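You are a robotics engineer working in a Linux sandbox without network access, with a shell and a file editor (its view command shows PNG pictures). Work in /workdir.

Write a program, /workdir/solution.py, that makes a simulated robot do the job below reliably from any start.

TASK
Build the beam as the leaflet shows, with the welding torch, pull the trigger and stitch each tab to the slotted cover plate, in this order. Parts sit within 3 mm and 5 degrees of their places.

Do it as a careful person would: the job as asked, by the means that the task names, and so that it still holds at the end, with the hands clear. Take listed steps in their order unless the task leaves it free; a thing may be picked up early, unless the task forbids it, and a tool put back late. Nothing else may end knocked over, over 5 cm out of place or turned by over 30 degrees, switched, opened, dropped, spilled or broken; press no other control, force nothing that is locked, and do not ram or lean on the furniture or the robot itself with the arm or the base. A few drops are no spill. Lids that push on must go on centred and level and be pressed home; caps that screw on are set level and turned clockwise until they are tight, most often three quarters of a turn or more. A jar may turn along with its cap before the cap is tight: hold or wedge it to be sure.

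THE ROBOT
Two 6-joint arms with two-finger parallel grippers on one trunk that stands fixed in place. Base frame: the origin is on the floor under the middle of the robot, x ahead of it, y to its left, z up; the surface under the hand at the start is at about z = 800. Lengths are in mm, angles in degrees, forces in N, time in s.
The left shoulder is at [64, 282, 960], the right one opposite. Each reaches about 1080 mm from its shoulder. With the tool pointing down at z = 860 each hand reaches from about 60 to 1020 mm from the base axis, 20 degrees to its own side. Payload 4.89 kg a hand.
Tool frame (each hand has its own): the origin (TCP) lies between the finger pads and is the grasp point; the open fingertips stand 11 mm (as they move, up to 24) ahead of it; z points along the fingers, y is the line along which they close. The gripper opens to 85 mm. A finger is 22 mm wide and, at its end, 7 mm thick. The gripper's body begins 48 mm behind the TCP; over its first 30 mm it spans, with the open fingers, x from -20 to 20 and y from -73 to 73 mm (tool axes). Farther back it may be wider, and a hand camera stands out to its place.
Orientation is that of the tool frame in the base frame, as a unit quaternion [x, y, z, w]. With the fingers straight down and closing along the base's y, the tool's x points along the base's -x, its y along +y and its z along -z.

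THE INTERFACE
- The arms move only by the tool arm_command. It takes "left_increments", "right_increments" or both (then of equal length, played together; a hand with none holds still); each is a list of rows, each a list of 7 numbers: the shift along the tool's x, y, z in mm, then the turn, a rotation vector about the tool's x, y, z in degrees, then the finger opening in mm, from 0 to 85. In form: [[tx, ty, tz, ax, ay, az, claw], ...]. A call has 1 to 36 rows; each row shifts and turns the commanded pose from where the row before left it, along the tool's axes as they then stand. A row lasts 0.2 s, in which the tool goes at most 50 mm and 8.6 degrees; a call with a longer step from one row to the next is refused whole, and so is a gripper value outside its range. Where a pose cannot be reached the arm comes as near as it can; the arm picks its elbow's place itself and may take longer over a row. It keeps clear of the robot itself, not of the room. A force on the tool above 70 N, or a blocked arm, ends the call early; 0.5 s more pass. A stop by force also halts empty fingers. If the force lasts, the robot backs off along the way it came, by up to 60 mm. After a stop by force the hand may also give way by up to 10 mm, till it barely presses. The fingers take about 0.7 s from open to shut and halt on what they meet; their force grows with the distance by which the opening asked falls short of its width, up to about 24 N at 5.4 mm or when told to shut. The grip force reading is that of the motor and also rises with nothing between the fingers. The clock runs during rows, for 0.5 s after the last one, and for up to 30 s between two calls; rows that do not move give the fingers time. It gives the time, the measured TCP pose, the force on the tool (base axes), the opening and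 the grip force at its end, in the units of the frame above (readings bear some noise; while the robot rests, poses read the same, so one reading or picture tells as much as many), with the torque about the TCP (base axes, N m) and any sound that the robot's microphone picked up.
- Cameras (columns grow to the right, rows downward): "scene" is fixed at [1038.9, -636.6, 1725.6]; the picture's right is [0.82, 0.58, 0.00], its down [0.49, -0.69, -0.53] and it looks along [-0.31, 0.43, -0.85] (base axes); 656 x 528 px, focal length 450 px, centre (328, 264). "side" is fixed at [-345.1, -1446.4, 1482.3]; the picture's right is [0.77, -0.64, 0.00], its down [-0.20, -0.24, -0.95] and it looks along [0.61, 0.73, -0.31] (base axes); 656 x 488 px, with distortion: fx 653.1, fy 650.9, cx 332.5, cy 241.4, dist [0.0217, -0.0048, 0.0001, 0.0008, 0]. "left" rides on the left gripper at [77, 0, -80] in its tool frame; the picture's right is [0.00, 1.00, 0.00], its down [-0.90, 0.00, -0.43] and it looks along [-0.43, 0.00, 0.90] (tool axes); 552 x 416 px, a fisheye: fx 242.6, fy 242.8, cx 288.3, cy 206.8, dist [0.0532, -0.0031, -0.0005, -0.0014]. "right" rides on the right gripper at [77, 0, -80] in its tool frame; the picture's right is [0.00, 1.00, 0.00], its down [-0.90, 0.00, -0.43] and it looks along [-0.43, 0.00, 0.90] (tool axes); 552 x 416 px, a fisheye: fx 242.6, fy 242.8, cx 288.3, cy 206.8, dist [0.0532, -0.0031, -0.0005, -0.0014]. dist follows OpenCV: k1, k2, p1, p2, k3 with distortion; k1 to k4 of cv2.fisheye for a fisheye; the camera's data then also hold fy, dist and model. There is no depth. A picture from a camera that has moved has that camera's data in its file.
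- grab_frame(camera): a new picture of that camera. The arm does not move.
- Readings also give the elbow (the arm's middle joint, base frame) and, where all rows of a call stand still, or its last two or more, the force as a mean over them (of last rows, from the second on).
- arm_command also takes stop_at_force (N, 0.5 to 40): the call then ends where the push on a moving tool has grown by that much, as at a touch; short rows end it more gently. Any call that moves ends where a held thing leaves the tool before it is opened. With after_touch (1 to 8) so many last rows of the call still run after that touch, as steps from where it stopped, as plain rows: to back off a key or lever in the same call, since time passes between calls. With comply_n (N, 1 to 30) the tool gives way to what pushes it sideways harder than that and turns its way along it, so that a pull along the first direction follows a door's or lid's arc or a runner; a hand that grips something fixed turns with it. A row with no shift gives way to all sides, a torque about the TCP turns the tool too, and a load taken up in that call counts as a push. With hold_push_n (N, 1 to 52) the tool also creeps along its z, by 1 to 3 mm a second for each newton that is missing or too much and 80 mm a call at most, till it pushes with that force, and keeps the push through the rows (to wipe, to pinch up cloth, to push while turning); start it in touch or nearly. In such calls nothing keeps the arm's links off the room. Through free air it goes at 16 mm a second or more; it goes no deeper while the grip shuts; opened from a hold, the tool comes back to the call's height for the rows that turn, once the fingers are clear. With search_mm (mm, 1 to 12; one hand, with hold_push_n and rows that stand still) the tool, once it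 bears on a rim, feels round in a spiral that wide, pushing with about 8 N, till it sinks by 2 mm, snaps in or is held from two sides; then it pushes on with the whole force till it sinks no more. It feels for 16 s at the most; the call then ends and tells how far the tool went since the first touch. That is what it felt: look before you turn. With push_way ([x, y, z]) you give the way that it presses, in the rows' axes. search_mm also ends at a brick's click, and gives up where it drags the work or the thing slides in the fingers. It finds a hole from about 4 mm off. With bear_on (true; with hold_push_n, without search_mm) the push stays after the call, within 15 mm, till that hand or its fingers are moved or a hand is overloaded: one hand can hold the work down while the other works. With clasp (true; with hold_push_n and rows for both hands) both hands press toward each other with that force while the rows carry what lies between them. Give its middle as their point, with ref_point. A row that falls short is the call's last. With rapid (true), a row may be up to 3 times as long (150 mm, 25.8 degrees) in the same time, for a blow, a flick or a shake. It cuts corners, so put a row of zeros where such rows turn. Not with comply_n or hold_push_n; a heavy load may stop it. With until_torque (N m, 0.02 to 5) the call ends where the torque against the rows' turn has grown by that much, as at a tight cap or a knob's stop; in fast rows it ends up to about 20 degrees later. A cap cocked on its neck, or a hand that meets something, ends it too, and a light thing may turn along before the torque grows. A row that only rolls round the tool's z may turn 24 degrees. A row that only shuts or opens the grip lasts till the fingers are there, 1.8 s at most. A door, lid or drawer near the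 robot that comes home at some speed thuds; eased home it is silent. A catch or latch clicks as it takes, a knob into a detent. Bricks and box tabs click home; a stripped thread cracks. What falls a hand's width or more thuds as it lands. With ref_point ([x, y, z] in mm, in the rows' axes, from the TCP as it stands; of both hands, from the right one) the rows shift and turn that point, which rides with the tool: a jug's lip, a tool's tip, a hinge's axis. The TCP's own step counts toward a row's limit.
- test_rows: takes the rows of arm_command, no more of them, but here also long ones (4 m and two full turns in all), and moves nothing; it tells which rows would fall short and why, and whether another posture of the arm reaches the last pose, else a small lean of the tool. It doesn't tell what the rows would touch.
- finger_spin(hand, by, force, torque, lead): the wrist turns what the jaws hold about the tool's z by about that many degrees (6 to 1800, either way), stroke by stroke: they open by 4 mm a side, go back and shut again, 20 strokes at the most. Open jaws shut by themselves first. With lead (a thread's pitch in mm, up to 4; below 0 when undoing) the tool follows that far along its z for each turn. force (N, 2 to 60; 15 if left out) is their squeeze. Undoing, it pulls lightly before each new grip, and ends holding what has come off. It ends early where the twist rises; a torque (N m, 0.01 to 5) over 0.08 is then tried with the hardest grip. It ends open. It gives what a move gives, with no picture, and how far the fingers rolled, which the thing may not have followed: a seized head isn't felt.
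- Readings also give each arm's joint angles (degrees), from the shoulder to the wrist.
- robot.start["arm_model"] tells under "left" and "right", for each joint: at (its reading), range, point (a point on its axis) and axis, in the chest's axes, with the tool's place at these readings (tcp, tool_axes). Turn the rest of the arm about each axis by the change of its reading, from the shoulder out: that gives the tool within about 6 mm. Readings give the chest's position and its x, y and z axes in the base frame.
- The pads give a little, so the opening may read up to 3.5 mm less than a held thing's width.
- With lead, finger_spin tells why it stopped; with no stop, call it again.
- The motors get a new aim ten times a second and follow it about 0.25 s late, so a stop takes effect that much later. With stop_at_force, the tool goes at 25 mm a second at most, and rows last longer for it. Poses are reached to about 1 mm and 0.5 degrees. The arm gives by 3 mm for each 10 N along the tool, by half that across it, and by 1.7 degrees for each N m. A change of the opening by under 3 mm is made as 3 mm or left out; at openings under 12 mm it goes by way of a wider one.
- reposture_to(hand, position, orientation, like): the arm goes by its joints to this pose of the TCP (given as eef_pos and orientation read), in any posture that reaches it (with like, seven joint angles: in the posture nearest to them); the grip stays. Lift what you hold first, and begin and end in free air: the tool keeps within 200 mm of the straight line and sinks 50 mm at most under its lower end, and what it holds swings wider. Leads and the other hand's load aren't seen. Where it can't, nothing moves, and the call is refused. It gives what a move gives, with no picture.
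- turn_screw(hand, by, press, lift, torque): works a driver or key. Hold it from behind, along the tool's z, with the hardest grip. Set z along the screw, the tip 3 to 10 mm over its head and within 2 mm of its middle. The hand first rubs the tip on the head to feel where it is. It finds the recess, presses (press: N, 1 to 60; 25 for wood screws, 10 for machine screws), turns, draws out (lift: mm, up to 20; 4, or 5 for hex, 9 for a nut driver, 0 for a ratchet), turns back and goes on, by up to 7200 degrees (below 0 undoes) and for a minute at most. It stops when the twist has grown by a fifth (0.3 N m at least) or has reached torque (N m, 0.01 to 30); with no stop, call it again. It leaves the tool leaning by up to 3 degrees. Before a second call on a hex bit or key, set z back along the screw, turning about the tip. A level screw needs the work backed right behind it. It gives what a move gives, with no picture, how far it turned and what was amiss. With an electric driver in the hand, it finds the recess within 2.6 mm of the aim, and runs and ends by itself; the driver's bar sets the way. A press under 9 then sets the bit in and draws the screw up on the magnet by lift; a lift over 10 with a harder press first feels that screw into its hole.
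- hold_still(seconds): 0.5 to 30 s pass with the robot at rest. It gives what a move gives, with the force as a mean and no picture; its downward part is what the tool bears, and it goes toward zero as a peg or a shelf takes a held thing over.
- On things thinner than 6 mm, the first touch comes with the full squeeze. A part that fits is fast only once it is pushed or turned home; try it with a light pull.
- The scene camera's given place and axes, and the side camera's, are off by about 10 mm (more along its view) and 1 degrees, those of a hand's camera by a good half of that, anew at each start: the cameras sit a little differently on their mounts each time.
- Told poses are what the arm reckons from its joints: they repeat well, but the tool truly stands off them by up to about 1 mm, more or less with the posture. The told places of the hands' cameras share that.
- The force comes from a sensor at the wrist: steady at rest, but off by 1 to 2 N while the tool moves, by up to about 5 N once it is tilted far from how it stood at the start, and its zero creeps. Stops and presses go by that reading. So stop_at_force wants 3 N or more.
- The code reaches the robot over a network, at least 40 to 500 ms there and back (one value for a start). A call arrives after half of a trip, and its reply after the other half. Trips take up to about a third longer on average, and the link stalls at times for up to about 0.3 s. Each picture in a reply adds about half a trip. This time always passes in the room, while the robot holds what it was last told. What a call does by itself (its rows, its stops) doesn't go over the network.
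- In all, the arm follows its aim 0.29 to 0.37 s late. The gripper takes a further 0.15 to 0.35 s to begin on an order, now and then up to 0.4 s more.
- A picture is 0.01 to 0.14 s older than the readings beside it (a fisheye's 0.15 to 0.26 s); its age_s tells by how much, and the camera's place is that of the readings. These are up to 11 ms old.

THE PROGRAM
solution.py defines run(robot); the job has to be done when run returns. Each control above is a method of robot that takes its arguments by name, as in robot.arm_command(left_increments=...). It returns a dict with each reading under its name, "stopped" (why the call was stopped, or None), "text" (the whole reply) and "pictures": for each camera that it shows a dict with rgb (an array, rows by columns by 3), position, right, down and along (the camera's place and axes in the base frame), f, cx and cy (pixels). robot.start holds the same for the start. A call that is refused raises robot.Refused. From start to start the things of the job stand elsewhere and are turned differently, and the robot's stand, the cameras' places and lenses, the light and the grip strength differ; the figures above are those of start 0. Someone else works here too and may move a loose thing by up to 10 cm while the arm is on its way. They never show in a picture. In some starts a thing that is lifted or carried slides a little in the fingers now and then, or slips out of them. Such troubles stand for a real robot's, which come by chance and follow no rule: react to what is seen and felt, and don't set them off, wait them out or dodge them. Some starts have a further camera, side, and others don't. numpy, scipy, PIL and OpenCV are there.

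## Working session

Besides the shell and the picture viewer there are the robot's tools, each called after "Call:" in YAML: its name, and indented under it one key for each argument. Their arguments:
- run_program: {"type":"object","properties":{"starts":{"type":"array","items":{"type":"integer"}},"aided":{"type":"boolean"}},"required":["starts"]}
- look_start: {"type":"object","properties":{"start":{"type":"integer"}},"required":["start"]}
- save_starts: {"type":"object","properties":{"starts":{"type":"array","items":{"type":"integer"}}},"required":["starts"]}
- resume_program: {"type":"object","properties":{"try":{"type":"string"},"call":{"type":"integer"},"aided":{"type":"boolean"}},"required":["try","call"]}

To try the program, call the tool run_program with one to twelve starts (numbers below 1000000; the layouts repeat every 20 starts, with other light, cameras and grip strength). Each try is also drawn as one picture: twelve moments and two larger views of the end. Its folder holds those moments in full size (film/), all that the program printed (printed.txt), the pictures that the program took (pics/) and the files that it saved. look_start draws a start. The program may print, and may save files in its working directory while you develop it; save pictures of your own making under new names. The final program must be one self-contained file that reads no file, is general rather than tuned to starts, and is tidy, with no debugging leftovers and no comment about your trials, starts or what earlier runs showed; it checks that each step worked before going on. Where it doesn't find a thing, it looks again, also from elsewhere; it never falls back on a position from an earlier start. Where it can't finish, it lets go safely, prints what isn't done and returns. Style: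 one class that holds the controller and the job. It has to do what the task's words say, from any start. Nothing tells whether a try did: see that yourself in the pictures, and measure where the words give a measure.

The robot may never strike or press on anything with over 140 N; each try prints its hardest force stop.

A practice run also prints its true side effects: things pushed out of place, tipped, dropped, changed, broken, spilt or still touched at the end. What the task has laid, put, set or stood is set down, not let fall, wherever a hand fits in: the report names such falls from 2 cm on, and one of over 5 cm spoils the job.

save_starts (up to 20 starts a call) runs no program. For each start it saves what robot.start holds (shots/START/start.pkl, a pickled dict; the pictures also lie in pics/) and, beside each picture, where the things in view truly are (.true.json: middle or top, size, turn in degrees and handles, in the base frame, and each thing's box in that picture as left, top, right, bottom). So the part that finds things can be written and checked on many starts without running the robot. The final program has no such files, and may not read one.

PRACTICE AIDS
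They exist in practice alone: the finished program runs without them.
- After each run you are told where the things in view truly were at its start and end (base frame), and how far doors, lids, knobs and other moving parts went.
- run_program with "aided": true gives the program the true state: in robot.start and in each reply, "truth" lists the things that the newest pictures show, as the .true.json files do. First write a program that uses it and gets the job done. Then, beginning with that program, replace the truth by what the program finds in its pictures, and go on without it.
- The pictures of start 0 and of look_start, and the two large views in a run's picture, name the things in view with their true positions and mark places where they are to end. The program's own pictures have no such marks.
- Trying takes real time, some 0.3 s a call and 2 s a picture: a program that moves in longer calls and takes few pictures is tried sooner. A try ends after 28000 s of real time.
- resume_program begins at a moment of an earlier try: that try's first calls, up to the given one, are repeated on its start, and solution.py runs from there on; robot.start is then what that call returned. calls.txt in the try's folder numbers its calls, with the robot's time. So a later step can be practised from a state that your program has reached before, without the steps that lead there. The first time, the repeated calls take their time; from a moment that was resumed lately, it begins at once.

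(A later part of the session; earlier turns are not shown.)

```bash
cd /workdir; ls; ls src dev runs | head -100; wc -l src/*.py; cat src/p0_head.py
```

```text
__pycache__
dev
pics
runs
shots
solution.py
src
start0
dev:
base.py
beads.py
dbg.py
e1.py
e10.py
e11.py
e12.py
e13.py
e14.py
e15.py
e16.py
e17.py
e18.py
e19.py
e2.py
e20.py
e21.py
e22.py
e23.py
e24.py
e25.py
e26.py
e3.py
e4.py
e5.py
e6.py
e7.py
e8.py
e9.py
glow.py
k1.py
k2.py
k3.py
k4.py
kin.py
m004left.pkl
mk.sh
off.py
r1.py
r2.py
t1.py
t10.py
t11.py
t12.py
t2.py
t3.py
t4.py
t5.py
t6.py
t7.py
t8.py
t9.py
torchfit.pkl
tx.py
vis.py

runs:
002_start0
003_start0
004_start0
005_start0
006_start0
007_start0
008_start0
009_start0
010_start0
011_start0
012_start0
013_start0
014_start0
015_start0
016_start0
017_start0
018_start0
019_start0
020_start0
021_start0
022_start0
023_start0
024_start0
025_start0
026_start0
027_start0
028_start0
029_start0
030_start1
030_start2
030_start3
030_start4
030_start5
030_start6
030_start7
030_start8
031_start6
032_start6
033_start15
033_start2
033_start6
033_start8
  142 src/p0_head.py
  141 src/p1_move.py
  178 src/p2_see.py
  142 src/p3_find.py
  164 src/p4_build.py
   82 src/p5_torch.py
  849 total
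"""Builds the tab-and-slot beam in its jig, then stitches each tab to the cover plate with the welding torch.

Everything is measured with the hand cameras by fitting edge models of the things to their pictures.
Poses are 4 x 4 matrices; lengths are in mm, angles in degrees.
"""
from types import SimpleNamespace

import cv2
import numpy as np
from scipy.optimize import least_squares
from scipy.spatial.transform import Rotation


def vec(*values):
    return np.array(values, float)


def unit(v):
    return v / (np.linalg.norm(v, axis=-1, keepdims=True) + 1e-12)


def pose(x=0., y=0., z=0., rx=0., ry=0., rz=0.):
    """A shift and a rotation vector as a pose."""
    T = np.eye(4)
    T[:3, :3] = Rotation.from_rotvec([rx, ry, rz], degrees=True).as_matrix()
    T[:3, 3] = x, y, z
    return T


def parts_of(T):
    """The six numbers that give this pose."""
    return np.r_[T[:3, 3], Rotation.from_matrix(T[:3, :3]).as_rotvec(degrees=True)]


def inv(T):
    return np.linalg.inv(T)


def apply(T, points):
    return np.asarray(points, float) @ T[:3, :3].T + T[:3, 3]


def placed(T, position):
    """The orientation of T at another position."""
    T = T.copy()
    T[:3, 3] = position
    return T


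def heading(T):
    return np.degrees(np.arctan2(T[1, 0], T[0, 0]))


def solid(boxes, step=5.):
    """A model made of boxes (x0, x1, y0, y1, z0, z1), with points along the outer edges of their union."""
    boxes = np.sort(np.array(boxes, float).reshape(-1, 3, 2), axis=2)
    points, ways, outward = [], [], []
    for box in boxes:
        for k in range(3):
            i, j = (k + 1) % 3, (k + 2) % 3
            count = max(1, round(np.ptp(box[k]) / step))
            for side_i in (0, 1):
                for side_j in (0, 1):
                    p, out = np.zeros((count, 3)), np.zeros((count, 3))
                    p[:, k] = box[k, 0] + (np.arange(count) + .5) / count * np.ptp(box[k])
                    p[:, i], p[:, j] = box[i, side_i], box[j, side_j]
                    out[:, i], out[:, j] = 2 * side_i - 1, 2 * side_j - 1
                    beside = [p + .05 * out * (1 - 2 * np.eye(3)[flip]) for flip in (i, j, k)]
                    covered = np.array([((q[:, None] > boxes[..., 0]) & (q[:, None] < boxes[..., 1])).all(2).any(1)
                                        for q in beside]).any(0)
                    points += list(p[~covered])
                    outward += list(out[~covered])
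                    ways += [np.eye(3)[k]] * int((~covered).sum())
    return SimpleNamespace(boxes=boxes, points=np.array(points), ways=np.array(ways), outward=np.array(outward),
                           flanks=None)


def lathed(flanks, rings, core, step=3.):
    """A model that is round about x, from its flanks (x0, radius0, x1, radius1), edges (x, radius) and core box."""
    turn = np.radians(np.arange(0, 360, 12))
    circle = np.stack([0 * turn, np.cos(turn), np.sin(turn)], 1)
    outward = np.concatenate([circle] * len(rings))
    points = np.concatenate([vec(x, 0, 0) + radius * circle for x, radius in rings])
    samples = [(x0 + k * (x1 - x0), r0 + k * (r1 - r0), (r1 - r0) / (x1 - x0)) for x0, r0, x1, r1 in flanks
               for k in np.arange(.5 * step, x1 - x0, step) / (x1 - x0)]
    return SimpleNamespace(boxes=vec(*core).reshape(1, 3, 2), points=points, ways=np.cross(vec(1, 0, 0), outward),
                           outward=outward, flanks=np.array(samples))


def comb(length, gaps, width):
    """The stretches of a length that remain between gaps of this width."""
    cuts = [-length / 2] + [g + s * width / 2 for g in gaps for s in (-1, 1)] + [length / 2]
    return list(zip(cuts[::2], cuts[1::2]))


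# Each thing's x runs along its length, and its origin is in the middle of its underside.
TABLE_Z = 800.
STATIONS = (-75., -25., 25., 75.)
RAIL = solid([(-100, 100, -2, 2, 0, 20)] + [(a, b, -2, 2, 20, 38.6) for a, b in comb(200, STATIONS, 4.8)]
             + [(a, b, -2, 2, 38.6, 40) for a, b in comb(200, STATIONS, 7)], 4)
RIB = solid([(-35, 35, -2, 2, 20, 40), (-10, 10, -2, 2, 40, 43.6), (-9, 9, -1.1, 1.1, 43.6, 45)]
            + [(a, b, -2, 2, 0, 20) for a, b in comb(70, (-20, 20), 4.8)], 3)
COVER = solid([(-100, 100, s * 10.85, s * 25, 0, 5) for s in (-1, 1)]
              + [(a, b, -10.85, 10.85, 0, 5) for a, b in comb(200, STATIONS, 5.7)], 4)
JIG = solid([(-120, 120, -60, 60, 0, 12)]
            + [(e * 88, e * 100.7, y + s * 2.7, y + s * 8, 12, 26) for e in (-1, 1) for y in (-20, 20) for s in (-1, 1)]
            + [(e * 100.7, e * 105.7, y - 8, y + 8, 12, 26) for e in (-1, 1) for y in (-20, 20)], 4)
RAIL_HOLDERS, RIB_HOLDERS = (72, 112), (-81, -27, 27, 81)
BOARD = solid([(-115, 115, -130, 130, 0, 9)] + [(-104, 104, y - 6.5, y + 6.5, 9, 18) for y in RAIL_HOLDERS]
              + [(x - 6.5, x + 6.5, -37, 41, 9, 18) for x in RIB_HOLDERS], 7)

HERE = np.eye(4)

# The torch's x runs along its handle, and its y points to the trigger. The nozzle's origin is the wire's tip.
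HANDLE = lathed([(-54, 15.3, -42, 17.4), (9, 16.5, 21, 16.2), (21, 16.2, 45, 18), (45, 18, 65, 17.6),
                 (65, 17.6, 79, 14.8), (83, 15, 89, 15)], [(81.5, 14.7), (91.5, 13.7)], (-58, 92, -11, 11, -11, 11))
TRIGGER = solid([(26.2, 61.4, 19.8, 25.8, -5, 5)], 3)
NOZZLE = lathed([(-89, 10.5, -77, 12), (-64, 13.7, -54, 13.6), (-49, 11.4, -33, 11), (-33, 11, -15, 9.1)],
                [(-92.8, 8.4), (-72.8, 12.3), (-13, 8.6)], (-92, -14, -5, 5, -5, 5), 2)
TIP = pose(317.8, 91.5, 0, rz=38)
TORCH = [(HANDLE, HERE), (TRIGGER, HERE), (NOZZLE, TIP)]
LYING = pose(z=16.3, ry=.55)
NECK = TIP @ pose(-104)
CARRY_GRIP = pose(-7, 0, 8.5, ry=-15) @ pose(rx=180)
NECK_GRIP = NECK @ pose(ry=-10) @ pose(z=-4, rx=180)
TRIGGER_GRIP = pose(38, 2, -23, rx=180)

DOWN = np.diag([-1., 1., -1., 1.])
CAMERA_AT = vec(77, 0, -80)
CAMERA_ALONG = vec(-.43, 0, .903)
CAMERA_OFFSET = vec(0, -35.1, -105.3)  # CAMERA_AT along the camera's own axes
WRIST = vec(-45, 100, -45, 45, -300, -65).reshape(1, 3, 2)
CARRY_Z = 925.
FEELING = ((0, 0), (.8, 0), (-.8, 0), (0, 1), (0, -1), (1.6, 0), (-1.6, 0), (1, 1), (-1, -1), (1, -1), (-1, 1))
HANDS = ('left', 'right')


class Trouble(Exception):
    """A step did not work."""


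class BeamJob:
```

```bash
cd /workdir; cat src/p1_move.py src/p2_see.py
```

```text
    """The controller and the job."""

    def __init__(self, robot):
        self.robot = robot
        self.last = robot.start
        self.aim = {hand: self.measured(hand) for hand in HANDS}
        self.opening = {hand: min(85., self.width(hand)) for hand in HANDS}
        self.axis = {hand: vec(*robot.start['arm_model'][hand]['point'][0][:2]) for hand in HANDS}
        self.mount = {hand: HERE for hand in (*HANDS, None)}
        self.jig = self.board = self.torch = None
        self.parts = (
            [SimpleNamespace(name='rail', model=RAIL, home=pose(0, y, 9), place=pose(0, at, 12), thick=4,
                             grip=46, entry=14) for y, at in zip(RAIL_HOLDERS, (-20, 20))]
            + [SimpleNamespace(name='rib', model=RIB, home=pose(x, 2, 9, rz=90), place=pose(at, 0, 12, rz=90),
                               thick=4, grip=46, entry=40) for x, at in zip(RIB_HOLDERS, STATIONS)]
            + [SimpleNamespace(name='cover plate', model=COVER, home=pose(0, -94, 25), place=pose(0, 0, 52),
                               thick=50, grip=13, entry=5)])
        for part in self.parts:
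            part.state = 'waiting'

    # ------------------------------------------------------------------ moving

    def measured(self, hand):
        T = np.eye(4)
        T[:3, :3] = Rotation.from_quat(self.last[hand + '_orientation']).as_matrix()
        return placed(T, self.last[hand + '_eef_pos'])

    def width(self, hand):
        return self.last[hand + '_grip_width']

    def move(self, goals, step=35., turn=8., rest=0, about=None, **options):
        """Takes each hand straight to its goal; about is a point that rides along and goes straight instead.

        Returns why the move stopped early, or None.
        """
        starts = {hand: self.aim[hand] for hand in goals}
        count = 1
        for hand, goal in goals.items():
            change = parts_of(inv(starts[hand]) @ goal)
            angle, arm = np.linalg.norm(change[3:]), 0 if about is None else np.linalg.norm(about - goal[:3, 3])
            length = max(np.linalg.norm(change[:3]), np.radians(angle) * arm)
            count = max(count, int(np.ceil(max(length / step, angle / turn))))
        paths, rows = {}, {}
        for hand, goal in goals.items():
            start = starts[hand]
            pivot = vec(0, 0, 0) if about is None else apply(inv(start), about)
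            change = parts_of(pose(*-pivot) @ inv(start) @ goal @ pose(*pivot))
            paths[hand] = [start @ pose(*pivot) @ pose(*change * min(1, k / count)) @ pose(*-pivot)
                           for k in range(count + rest + 1)]
            rows[hand] = [[*map(float, parts_of(inv(a) @ b)), float(self.opening[hand])]
                          for a, b in zip(paths[hand], paths[hand][1:])]
        lags = {hand: starts[hand][:3, 3] - self.measured(hand)[:3, 3] for hand in goals}
        for first in range(0, count + rest, 36):
            self.last = self.robot.arm_command(
                **{hand + '_increments': rows[hand][first:first + 36] for hand in goals}, **options)
            if self.last['stopped']:
                break
        stopped = self.last['stopped']
        for hand, goal in goals.items():
            here, start = self.measured(hand), starts[hand]
            if not stopped:
                self.aim[hand] = goal
            elif 'on the row' in stopped:
                way = goal[:3, 3] - start[:3, 3]
                done = (here[:3, 3] + lags[hand] - start[:3, 3]) @ way / max(way @ way, 1e-6)
                self.aim[hand] = start @ pose(*parts_of(inv(start) @ goal) * np.clip(done, 0, 1))
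            else:
                self.aim[hand] = here
        if not stopped and any(np.linalg.norm(goal[:3, 3] - self.measured(hand)[:3, 3]) > 20
                               for hand, goal in goals.items()):
            self.move_back(starts)
            raise Trouble('a pose is out of reach')
        return stopped

    def move_back(self, starts):
        """Draws commanded poses that have run beyond an arm's reach back to where the arm is."""
        rows = {}
        for hand in starts:
            start = self.aim[hand]
            change = parts_of(inv(start) @ self.measured(hand))
            path = [start @ pose(*change * k / 18) for k in range(19)]
            rows[hand + '_increments'] = [[*map(float, parts_of(inv(a) @ b)), float(self.opening[hand])]
                                          for a, b in zip(path, path[1:])]
            self.aim[hand] = path[-1]
        self.last = self.robot.arm_command(**rows)

    def go(self, hand, goal, opening=None, **options):
        if opening is not None:
            self.opening[hand] = opening
        return self.move({hand: goal}, **options)

    def shifted(self, hand, goal):
        """The pose to command so that the measured pose becomes goal, given how the arm lags its aim now."""
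        here, aim = self.measured(hand), self.aim[hand]
        return placed(goal @ inv(here) @ aim, aim[:3, 3] + goal[:3, 3] - here[:3, 3])

    def settle(self, hand, goal):
        """Brings the measured pose onto goal as closely as the arm allows."""
        for _ in range(4):
            error = parts_of(inv(self.measured(hand)) @ goal)
            if np.linalg.norm(error[:3]) < .2 and np.linalg.norm(error[3:]) < .1:
                return
            if self.go(hand, self.shifted(hand, goal), step=15, rest=2):
                return

    def grip(self, hand, opening):
        self.go(hand, self.aim[hand], opening, rest=5)
        return self.width(hand)

    def rise(self, hand, height, step=20):
        if self.aim[hand][2, 3] < height - 1:
            return self.go(hand, placed(self.aim[hand], [*self.aim[hand][:2, 3], height]), step=step)

    def overreach(self, hand, goal):
        """By how much the wrist would lie beyond its comfortable reach."""
        wrist = apply(goal, vec(0, 0, -242))
        return np.linalg.norm(wrist[:2] - self.axis[hand]) - np.sqrt(810 ** 2 - (wrist[2] - 960) ** 2) - 105

    def reachable(self, hand, goal):
        """The goal, drawn in toward the arm as far as its reach demands."""
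        inward = unit(self.axis[hand] - apply(goal, vec(0, 0, -242))[:2])
        return pose(*inward * max(0., self.overreach(hand, goal) + 10)) @ goal

    def park(self, hand):
        side = np.sign(self.axis[hand][1])
        goal = pose(400, side * 400, 1060) @ DOWN
        if not np.allclose(self.aim[hand], goal):
            self.rise(hand, 960)
            self.go(hand, goal, step=45)

    def picture(self, hand):
        return self.view_of(self.robot.grab_frame(camera=hand)['pictures'][hand], hand)

    def look_from(self, hand, goal, opening=None):
        self.go(hand, self.reachable(hand, goal), opening, step=45, rest=2)
        return self.picture(hand)

    def look_at(self, hand, target, distance, yaw=0., tilt=0., opening=None):
        turned = pose(rz=yaw) @ pose(ry=tilt) @ DOWN
        goal = placed(turned, target - turned[:3, :3] @ (CAMERA_AT + distance * CAMERA_ALONG))
        return self.look_from(hand, goal, opening)

    # ------------------------------------------------------------------ seeing

    def view_of(self, picture, hand=None):
        """A picture with its camera's told pose and, for a hand camera, the outline of the gripper before it."""
        told = np.eye(4)
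        told[:3] = np.array([picture[key] for key in ('right', 'down', 'along', 'position')], float).T
        left, _, right = np.linalg.svd(told[:3, :3])
        told[:3, :3] = left @ right
        rgb = np.asarray(picture['rgb'], np.float32)
        view = SimpleNamespace(hand=hand, told=told, rgb=rgb / max(np.percentile(rgb, 85), 30.),
                               focal=vec(picture['f'], picture.get('fy', picture['f'])),
                               centre=vec(picture['cx'], picture['cy']), dist=picture.get('dist'),
                               fisheye=picture.get('model') == 'fisheye', tool=None, screens=[])
        if hand:
            view.tool = self.measured(hand)
            told[:3, 3] = view.tool[:3, 3] + told[:3, :3] @ CAMERA_OFFSET
            view.screens = [(self.gripper_boxes(self.width(h)), self.measured(h)) for h in HANDS]
            view.screens += [(WRIST, self.measured(h)) for h in HANDS if h != hand]
        return view

    @staticmethod
    def gripper_boxes(opening):
        half, tip = opening / 2, 25 - 13 * (opening / 85) ** 2
        boxes = [(-24, 24, -48, 48, -120, -45)]
        for s in (-1, 1):
            boxes += [(-13, 13, s * (half - .5), s * (half + 11), tip - 42, tip + 2),
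                      (-15, 15, s * (half + 2), s * (half + 20), tip - 45, tip - 12),
                      (-21, 21, s * max(half - 22, 3), s * (half + 42), -75, tip - 38)]
        return np.sort(np.array(boxes, float).reshape(-1, 3, 2), axis=2)

    def camera(self, view):
        return view.told @ self.mount[view.hand] if view.hand else view.told

    def project(self, view, points, camera=None):
        """Pixels of base-frame points."""
        camera = self.camera(view) if camera is None else camera
        p = (points - camera[:3, 3]) @ camera[:3, :3]
        if not view.fisheye:
            return view.centre + view.focal * p[..., :2] / np.maximum(p[..., 2:], 1e-6)
        r = np.hypot(p[..., 0], p[..., 1]) + 1e-9
        angle = np.arctan2(r, p[..., 2])
        bent = angle * (1 + angle ** 2 * np.polyval(view.dist[3::-1], np.minimum(angle, 1.4) ** 2))
        return view.centre + view.focal * p[..., :2] * (bent / r)[..., None]

    @staticmethod
    def in_picture(view, pixels, margin=5):
        height, width = view.rgb.shape[:2]
        inside = ((pixels > margin) & (pixels < vec(width, height) - 1 - margin)).all(-1)
        if view.fisheye:
            inside &= np.linalg.norm(pixels - view.centre, axis=-1) < .5 * width - 4 - margin
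        return inside

    def in_sight(self, view, points, screens=()):
        """Which points are in the picture and hidden by none of the (boxes, pose) screens."""
        clear = self.in_picture(view, self.project(view, points))
        for boxes, T in [*view.screens, *screens]:
            back = inv(T)
            eye = apply(back, self.camera(view)[:3, 3])
            rays = apply(back, points) - eye
            rays = np.where(np.abs(rays) < 1e-9, 1e-9, rays)
            hits = (boxes[None] - eye[:, None]) / rays[:, None, :, None]
            enter, leave = hits.min(3).max(2), hits.max(3).min(2)
            clear &= ~((enter < leave) & (enter < 1) & (leave > 0)).any(1)
        return clear

    @staticmethod
    def round_edges(model, eye):
        """The near halves of a lathed model's rings, and its silhouette, as seen from eye."""
        near = (unit(eye - model.points) * model.outward).sum(1) > .2
        edges = [(model.points[near], model.ways[near], model.outward[near])]
        x, radius, slope = model.flanks.T[..., None]
        axis, toward = vec(1, 0, 0), unit(eye * (0, 1, 1))
        lean = np.clip((radius + slope * (eye[0] - x)) / np.hypot(eye[1], eye[2]), -1, 1)
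        for side in (-1, 1):
            out = lean * toward + side * np.sqrt(1 - lean ** 2) * np.cross(axis, toward)
            edges.append((x * axis + radius * out, axis + slope * out, out))
        return [np.concatenate(column) for column in zip(*edges)]

    def outline(self, view, things, T, screens=()):
        """Points and directions, in the frame T, of the edges that this view shows of the (model, pose) things."""
        screens = [*screens, *[(model.boxes, T @ at) for model, at in things]]
        points, ways = [], []
        for model, at in things:
            p, way, out = model.points, model.ways, model.outward
            if model.flanks is not None:
                p, way, out = self.round_edges(model, apply(inv(T @ at), self.camera(view)[:3, 3]))
            shown = self.in_sight(view, apply(T @ at, p + .05 * out), screens)
            points.append(apply(at, p[shown]))
            ways.append(way[shown] @ at[:3, :3].T)
        return np.concatenate(points), np.concatenate(ways)

    def across(self, view, points, ways, T):
        """Pixels of edge points, and the direction across each edge in the picture."""
        pixels = self.project(view, apply(T, points))
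        along = unit(self.project(view, apply(T, points + .5 * ways)) - pixels)
        return pixels, along[:, ::-1] * (1, -1)

    @staticmethod
    def sample(image, pixels):
        pixels = pixels.astype(np.float32)
        return cv2.remap(image, pixels[..., 0], pixels[..., 1], cv2.INTER_LINEAR, borderMode=cv2.BORDER_REPLICATE)

    def nearest_edges(self, view, pixels, normals, reach):
        """How far along its normal the picture's edge lies from each pixel, and how strong it is."""
        steps = np.arange(-reach - 1.5, reach + 1.6, .5)
        lines = pixels[:, None] + steps[:, None] * normals[:, None]
        along = (normals[:, ::-1] * (-1, 1))[:, None]
        profile = np.mean([self.sample(view.rgb, lines + k * along) for k in (-2, -1, 0, 1, 2)], axis=0)
        slope = np.linalg.norm(profile[:, 3:] - profile[:, :-3], axis=2)
        before, here, after = slope[:, :-2], slope[:, 1:-1], slope[:, 2:]
        steps = -reach - .25 + .5 * np.arange(here.shape[1])
        merit = np.where((here >= before) & (here > after), np.sqrt(here) * np.exp(-(steps / reach) ** 2), 0)
        best = np.arange(len(pixels)), merit.argmax(1)
        bend = np.minimum(before[best] - 2 * here[best] + after[best], -1e-6)
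        offset = steps[best[1]] + .25 * np.clip((before[best] - after[best]) / bend, -1, 1)
        return offset, np.where(merit[best] > 0, here[best], 0)

    def fit(self, views, things, T, slack, reaches=(5, 3, 2, 2), screens=(), calibrate=False):
        """Refines the pose T of rigidly joined things; slack tells how far each of its six numbers may give.

        With calibrate, the mount of the views' camera is refined too. Returns the pose and the share of the
        expected edges that the pictures confirm.
        """
        slack = vec(*slack, *([8, 8, 8, 1, 1, 1] if calibrate else [0] * 6))
        free, change, hand = slack > 0, np.zeros(12), views[0].hand
        start, mount = T, self.mount[hand]
        share = 0.
        for reach in reaches:
            matches = []
            for view in views:
                points, ways = self.outline(view, things, T, screens)
                if len(points):
                    pixels, normals = self.across(view, points, ways, T)
                    offset, strength = self.nearest_edges(view, pixels, normals, reach)
                    matches.append((view, points, normals, (pixels * normals).sum(1) + offset,
                                    np.clip((strength - .025) / .08, 0, 1)))
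            if not matches:
                return T, 0.

            def misses(x):
                change[free] = x
                moved, mounted = start @ pose(*change[:6]), mount @ pose(*change[6:])
                return np.concatenate([
                    (self.project(v, apply(moved, p), v.told @ mounted if calibrate else None) * n).sum(1) - edge
                    for v, p, n, edge, _ in matches])

            weight = np.concatenate([m[4] for m in matches])
            x = change[free].copy()
            for _ in range(4):
                miss = misses(x)
                slopes = np.array([(misses(x + .01 * e) - miss) / .01 for e in np.eye(len(x))]).T
                trust = weight / (1 + (miss / (.3 * reach)) ** 2) ** 2
                stiffness = np.diag(2 / slack[free] ** 2)
                x = x - np.linalg.solve(slopes.T @ (trust[:, None] * slopes) + stiffness,
                                        slopes.T @ (trust * miss) + stiffness @ x)
            share = float(np.mean((np.abs(misses(x)) < 1) & (weight > .15)))
            T = start @ pose(*change[:6])
            if calibrate:
                self.mount[hand] = mount @ pose(*change[6:])
        return T, share

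    def best_of(self, views, things, T, changes, blur=1., screens=()):
        """Of the poses T @ change, the one whose edges lie best on those of the pictures."""
        changes = np.array([pose(*c) for c in changes])
        score = np.zeros(len(changes))
        for view in views:
            points, ways = self.outline(view, things, T, screens)
            if not len(points):
                continue
            keep = np.linspace(0, len(points) - 1, min(len(points), 300)).astype(int)
            points, normals = points[keep], self.across(view, points[keep], ways[keep], T)[1]
            soft = cv2.GaussianBlur(view.rgb, (0, 0), blur)
            poses = T @ changes
            pixels = self.project(view, points @ poses[:, :3, :3].transpose(0, 2, 1) + poses[:, None, :3, 3])
            step = self.sample(soft, pixels + blur * normals) - self.sample(soft, pixels - blur * normals)
            score += (np.tanh(np.linalg.norm(step, axis=2) / .2) * self.in_picture(view, pixels)).sum(1)
        return T @ changes[score.argmax()]
```

```bash
cd /workdir; cat src/p3_find.py src/p4_build.py
```

```text
    # ------------------------------------------------------------------ finding

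    def candidates(self, view, probes, height, centre, radius, yaws, count=5):
        """Likely poses on the table of a thing whose plan view shows each probe's cue (cue, x, y, length, width)."""
        cell = 2.5
        ticks = np.arange(-radius, radius + cell, cell)
        plan = np.stack([*np.meshgrid(ticks, ticks), np.full((len(ticks),) * 2, height)], -1)
        found = []
        for yaw in yaws:
            T = pose(centre[0], centre[1], TABLE_Z, rz=yaw)
            pixels = self.project(view, apply(T, plan))
            photo = cv2.GaussianBlur(self.sample(view.rgb, pixels), (0, 0), .7)
            eye = apply(inv(T), self.camera(view)[:3, 3])
            steep = np.linalg.norm(plan - eye, axis=2) < 2.3 * eye[2]
            inside = (self.in_picture(view, pixels) & steep).astype(np.float32)
            tint = photo / (photo.sum(2, keepdims=True) + .15)
            tint /= np.median(tint[inside > 0], axis=0) if inside.any() else 1
            cues = {'dark': lambda: np.clip((.65 - photo.max(2)) / .3, 0, 1),
                    'red': lambda: np.clip((tint[..., 0] - tint[..., 1:].max(2) - .15) / .5, 0, 1),
                    'blue': lambda: np.clip((tint[..., 2] - tint[..., :2].max(2) - .1) / .35, 0, 1),
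                    'end': lambda: np.tanh(np.linalg.norm(cv2.Sobel(photo, -1, 1, 0), axis=2) / .7),
                    'side': lambda: np.tanh(np.linalg.norm(cv2.Sobel(photo, -1, 0, 1), axis=2) / .7)}
            cues = {name: cues[name]() * inside for name in {probe[0] for probe in probes}}
            score = 0
            for name, x, y, length, width in probes:
                mean = cv2.blur(cues[name], (max(1, round(length / cell)), max(1, round(width / cell))))
                mean = cv2.warpAffine(mean, np.float32([[1, 0, -x / cell], [0, 1, -y / cell]]), mean.shape[::-1])
                score = score + np.sqrt(np.maximum(mean, 0))
            peaks = np.argwhere(score == cv2.dilate(score, np.ones((9, 9), np.uint8)))
            for row, column in sorted(peaks, key=lambda p: -score[p[0], p[1]])[:3]:
                found.append((score[row, column], T @ pose(ticks[column], ticks[row])))
        best = []
        for _, T in sorted(found, key=lambda f: -f[0]):
            if len(best) < count and all(np.linalg.norm(T[:3, 3] - B[:3, 3]) > 15 or T[:3, 0] @ B[:3, 0] < .97
                                         for B in best):
                best.append(T)
        return best

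    @staticmethod
    def rectangle(length, width):
        """Probes for the four sides of a rectangle."""
        return ([('side', x * length / 4, y * width / 2, length / 2, 4) for x in (-1, 1) for y in (-1, 1)]
                + [('end', x * length / 2, 0, 4, width) for x in (-1, 1)])

    def track(self, view, things, T, spread=0, screens=()):
        """Fits things that stand on the table near the pose T, first trying shifts of up to spread."""
        if spread:
            shifts = np.linspace(-spread, spread, 2 * int(np.ceil(spread / 2.5)) + 1)
            changes = [(x, y, 0, 0, 0, yaw) for x in shifts for y in shifts for yaw in (-3, -1.5, 0, 1.5, 3)]
            T = self.best_of([view], things, T, changes, 1.5, screens)
        return self.fit([view], things, T, (10, 10, 0, 0, 0, 5), (4, 3, 2, 2), screens)

    def things_of(self, what):
        """The (model, pose) things that make up the jig, the board or the lying torch as they are now."""
        if what == 'jig':
            return [(JIG, HERE)] + [(part.model, part.place) for part in self.parts if part.state == 'placed']
        if what == 'board':
            return [(BOARD, HERE)] + [(part.model, part.home) for part in self.parts if part.state == 'waiting']
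        return [(model, LYING @ at) for model, at in TORCH]

    def search(self, view, what):
        """The best match for the jig, the board or the torch anywhere in this view, and how good it is."""
        flips, height = [HERE], 10
        if what == 'jig':
            probes, yaws = self.rectangle(240, 120), np.arange(0, 180, 4)
            probes += [('dark', x, 0, 100, 100) for x in (-55, 55)] + [('red', x, 0, 25, 60) for x in (-97, 97)]
        elif what == 'board':
            probes, yaws, flips = self.rectangle(230, 260), np.arange(-90, 90, 4), [HERE, pose(rz=180)]
        else:
            probes = [('dark', -20, 0, 60, 24), ('dark', 45, 0, 60, 24), ('red', 44, 23, 32, 5), ('blue', 87, 0, 8, 24)]
            yaws, height = np.arange(0, 360, 4), 20
        best = None, 0.
        for rank, T in enumerate(self.candidates(view, probes, height, view.tool[:2, 3], 420, yaws, 3)):
            for flip in flips:
                fitted, share = self.track(view, self.things_of(what), T @ flip, 7.5)
                if share - .1 * rank > best[1]:
                    best = fitted, share - .1 * rank
        return best

    def find(self, hand, what):
        """Looks for the jig, the board or the torch from high above, from one place after another."""
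        known = getattr(self, what)
        first = vec(650, {'jig': -100, 'board': 170, 'torch': -350}[what]) if known is None else known[:2, 3]
        self.rise(hand, 960)
        for offset in ((0, 0), (-70, -90), (-70, 90), (90, 0), (-160, 0)):
            view = self.look_from(hand, pose(*np.minimum(first + offset, (800 if first[1] < -200 else 720, 280)), 1100) @ DOWN)
            T, share = self.search(view, what)
            self.note('find', what, share)
            if share > .55:
                if what == 'jig' and T[1, 0] < 0:
                    T = T @ pose(rz=180)
                setattr(self, what, T)
                return
        raise Trouble(f'the {what} was not found')

    def refresh(self, view, what, screens=()):
        """Measures the jig, the board or the torch anew in a close view; False if it is not about where it was."""
        for spread in (0, 12):
            T, share = self.track(view, self.things_of(what), getattr(self, what), spread, screens)
            self.note('refresh', what, parts_of(inv(getattr(self, what)) @ T)[[0, 1, 5]], share)
            if share > .62:
                setattr(self, what, T)
                return True
        return False

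    def calibrate(self, hand):
        """Finds how the hand's camera truly sits on its mount, from several views of the empty jig."""
        jig = [(JIG, HERE)]
        shifts = np.arange(-15, 16, 3)
        changes = [(x, y, z, 0, 0, yaw) for x in shifts for y in shifts for z in (-8, 0, 8) for yaw in (-1.5, 0, 1.5)]
        corners = JIG.points[::20]
        for attempt in range(3):
            self.mount[hand] = HERE
            if attempt or self.jig is None:
                self.find(hand, 'jig')
            seen = []
            for yaw, tilt, along, distance in ((0, 0, 0, 210), (-90, 0, 30, 190), (0, 0, 90, 165), (0, -25, 0, 210),
                                               (0, 0, -90, 165), (80, 0, -30, 190)):
                view = self.look_at(hand, apply(self.jig, vec(along, 0, 12)), distance, yaw, tilt, 85)
                T = self.best_of([view], jig, self.jig, changes, 2)
                T, share = self.fit([view], jig, T, (10, 10, 10, 1, 1, 2))
                if share > .5:
                    seen.append((view, T))
            if len(seen) < 5:
                continue

            def misses(x):
                return np.concatenate([
                    self.project(v, apply(self.jig @ pose(x[6], x[7], rz=x[8]), corners), v.told @ pose(*x[:6]))
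                    - self.project(v, apply(T, corners)) for v, T in seen]).ravel()

            x = least_squares(misses, np.zeros(9), loss='soft_l1').x
            self.mount[hand], T = pose(*x[:6]), self.jig @ pose(x[6], x[7], rz=x[8])
            views = [view for view, _ in seen]
            for _ in range(2):
                T = self.fit(views, jig, T, (10, 10, .3, 0, 0, 2), (3, 2, 2), calibrate=True)[0]
            singles = [self.fit([view], jig, T, (5, 5, 0, 0, 0, 2), (3, 2)) for view in views]
            if all(share > .6 and np.linalg.norm(single[:3, 3] - T[:3, 3]) < 1.2 for single, share in singles):
                self.jig = placed(T, [*T[:2, 3], TABLE_Z])
                return
        raise Trouble(f'the {hand} camera could not be calibrated')

    # ------------------------------------------------------------------ building

    @staticmethod
    def over(T, height):
        """The tool pointing down at this height over a part, closing across it, its camera on the robot's side."""
        yaw = (heading(T) + 135) % 180 - 135
        return pose(*apply(T, vec(0, 0, height)), rz=yaw) @ DOWN

    def hand_for(self, part, lying):
        goals = [self.over(T, 110) for T in (lying, self.jig @ part.place)]
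        strain = {hand: max(self.overreach(hand, goal) for goal in goals) for hand in HANDS}
        return 'left' if strain['left'] < max(-10, strain['right']) else 'right'

    def look_beside(self, hand, T, opening):
        """A view of a standing part from a little to one side, so that its face shows."""
        goal = placed(self.over(T, 0), [*T[:2, 3], CARRY_Z])
        aside = goal[:3, 1] * -np.sign(goal[:3, 1] @ vec(1, .5, 0))
        return self.look_from(hand, pose(*35 * aside) @ goal, opening)

    def others(self, part, what):
        T = getattr(self, what)
        return [(model.boxes, T @ at) for model, at in self.things_of(what)
                if at is not part.place and at is not part.home]

    def locate(self, hand, part):
        """The part's pose in its holder, from a close view."""
        for _ in range(3):
            view = self.look_beside(hand, self.board @ part.home, part.thick + 26)
            if self.refresh(view, 'board'):
                T, share = self.fit([view], [(part.model, HERE)], self.board @ part.home, (2, 1, .3, .3, .3, 1),
                                    (3, 2, 2), self.others(part, 'board'))
                self.note('locate', part.name, parts_of(inv(self.board @ part.home) @ T), share)
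                return T if share > .45 else None
            self.find(hand, 'board')
        raise Trouble('the board does not stay in sight')

    def holds(self, hand, part):
        return abs(self.width(hand) - part.thick) < 2.5

    def pick(self, hand, part, T):
        """Takes the part that stands at T and lifts it. Returns its pose in the tool's frame, or None."""
        goal = self.over(T, part.grip)
        self.go(hand, pose(z=40) @ goal, part.thick + 20, rest=1)
        self.settle(hand, pose(z=40) @ goal)
        if not self.go(hand, self.shifted(hand, goal), step=10, stop_at_force=6):
            self.grip(hand, 0)
            held = inv(self.measured(hand)) @ T
            if self.holds(hand, part):
                self.rise(hand, goal[2, 3] + 20, step=7)
            if self.holds(hand, part):
                self.rise(hand, CARRY_Z, step=15)
            if self.holds(hand, part):
                return pose(y=-held[1, 3]) @ held
        self.grip(hand, part.thick + 16)
        self.rise(hand, CARRY_Z)
        return None

    def in_hand(self, view, part, held):
        """The held part's pose in the tool's frame. Only the cover plate shows how far it has slid."""
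        thing, T, slack = [(part.model, HERE)], view.tool @ held, (0, 1, 0, 0, 0, .3)
        if part.model is COVER:
            T = self.best_of([view], thing, T, [(0, 0, z, 0, 0, 0) for z in np.arange(-9, 2.)], .8)
            slack = (1, 1, 2, 1, 1, .3)
        T, share = self.fit([view], thing, T, slack, (3, 2, 2))
        self.note('in hand', parts_of(inv(view.tool @ held) @ T), share)
        return inv(view.tool) @ T if share > .5 else held

    def seat_pose(self, part, held):
        """The tool's pose with the held part in its place."""
        goals = [self.jig @ part.place @ pose(rz=flip) @ inv(held) for flip in (0, 180)]
        return max(goals, key=lambda goal: goal[:3, 0] @ vec(-1, 1, 0))

    def line_up(self, hand, part, held, clearance):
        """Holds the part just over its place, measuring part and jig in the same picture. None if it is lost."""
        for _ in range(4):
            goal = self.seat_pose(part, held)
            view = self.look_from(hand, placed(goal, [*goal[:2, 3], CARRY_Z]))
            if not self.holds(hand, part):
                return None
            held = self.in_hand(view, part, held)
            if not self.refresh(view, 'jig', [(part.model.boxes, view.tool @ held)]):
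                self.find(hand, 'jig')
                continue
            if np.linalg.norm((self.seat_pose(part, held) - view.tool)[:2, 3]) > 15:
                continue
            self.go(hand, self.shifted(hand, pose(z=clearance) @ self.seat_pose(part, held)), step=12, rest=2)
            view = self.picture(hand)
            if not self.holds(hand, part):
                return None
            held = self.in_hand(view, part, held)
            if self.refresh(view, 'jig', [(part.model.boxes, view.tool @ held)]):
                if np.linalg.norm((self.seat_pose(part, held) - view.tool)[:2, 3]) < 5:
                    return held
            self.rise(hand, CARRY_Z)
        raise Trouble('the jig does not stay in sight')

    def insert(self, hand, part, held):
        """Lowers the part into its place, feeling round for it where it stops short. False if it is lost."""
        for _ in range(3):
            held = self.line_up(hand, part, held, part.entry + 10)
            if held is None:
                return False
            seat, short = self.seat_pose(part, held), part.entry
            for x, y in FEELING:
                if y and short < part.entry - 2.5:
                    continue
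                goal = seat @ pose(x, y)
                self.settle(hand, placed(goal, [*goal[:2, 3], self.measured(hand)[2, 3]]))
                self.go(hand, self.shifted(hand, pose(z=-3) @ goal), step=4, stop_at_force=6)
                short = self.measured(hand)[2, 3] - seat[2, 3]
                self.note('insert', (x, y), round(short, 1), parts_of(inv(goal) @ self.measured(hand)), self.last[hand + '_force'])
                if short < (15 if part.model is RIB else 2.5) or not self.holds(hand, part):
                    return True
                self.go(hand, pose(z=4) @ self.aim[hand], step=5, rest=1)
            if short < part.entry - 2.5:
                self.go(hand, self.shifted(hand, pose(z=-3) @ seat), step=4, stop_at_force=6)
                return True
            self.rise(hand, CARRY_Z, step=10)
        raise Trouble(f'a {part.name} does not go into its place')

    def seated(self, hand, part):
        """The part's pose near its place in the jig, from a close view, or None."""
        place = self.jig @ part.place
        view = self.look_beside(hand, place, None)
        self.refresh(view, 'jig', [(part.model.boxes, place)])
        place, thing, screens = self.jig @ part.place, [(part.model, HERE)], self.others(part, 'jig')
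        T = self.best_of([view], thing, place, [(x, 0, z, 0, 0, 0) for x in (-2, 0, 2) for z in range(0, 43)], 1, screens)
        T, share = self.fit([view], thing, T, (2, 1, 3, 2, 2, 1), (3, 2, 2), screens)
        self.note('seated', parts_of(inv(place) @ T), share)
        return T if share > .45 else None

    def fit_part(self, part):
        T = None
        for _ in range(6):
            hand = self.hand_for(part, self.board @ part.home)
            self.park('left' if hand == 'right' else 'right')
            T = self.locate(hand, part) if T is None else T
            if T is None:
                raise Trouble(f'a {part.name} is not to be found')
            held, T = self.pick(hand, part, T), None
            if held is None:
                continue
            part.state = 'held'
            inserted = self.insert(hand, part, held)
            self.grip(hand, part.thick + 14)
            self.rise(hand, CARRY_Z)
            T = self.seated(hand, part) if inserted else None
            if T is not None:
                off = apply(T, part.model.points) - apply(self.jig @ part.place, part.model.points)
                if np.abs(off).max() < (5 if part.model is RIB else 2.8):
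                    part.state = 'placed'
                    return
            part.state = 'waiting'
        raise Trouble(f'a {part.name} does not go into its place')

    def build(self):
        self.park('left')
        self.calibrate('right')
        self.park('right')
        self.calibrate('left')
        self.find('left', 'board')
        for part in self.parts:
            self.fit_part(part)
```

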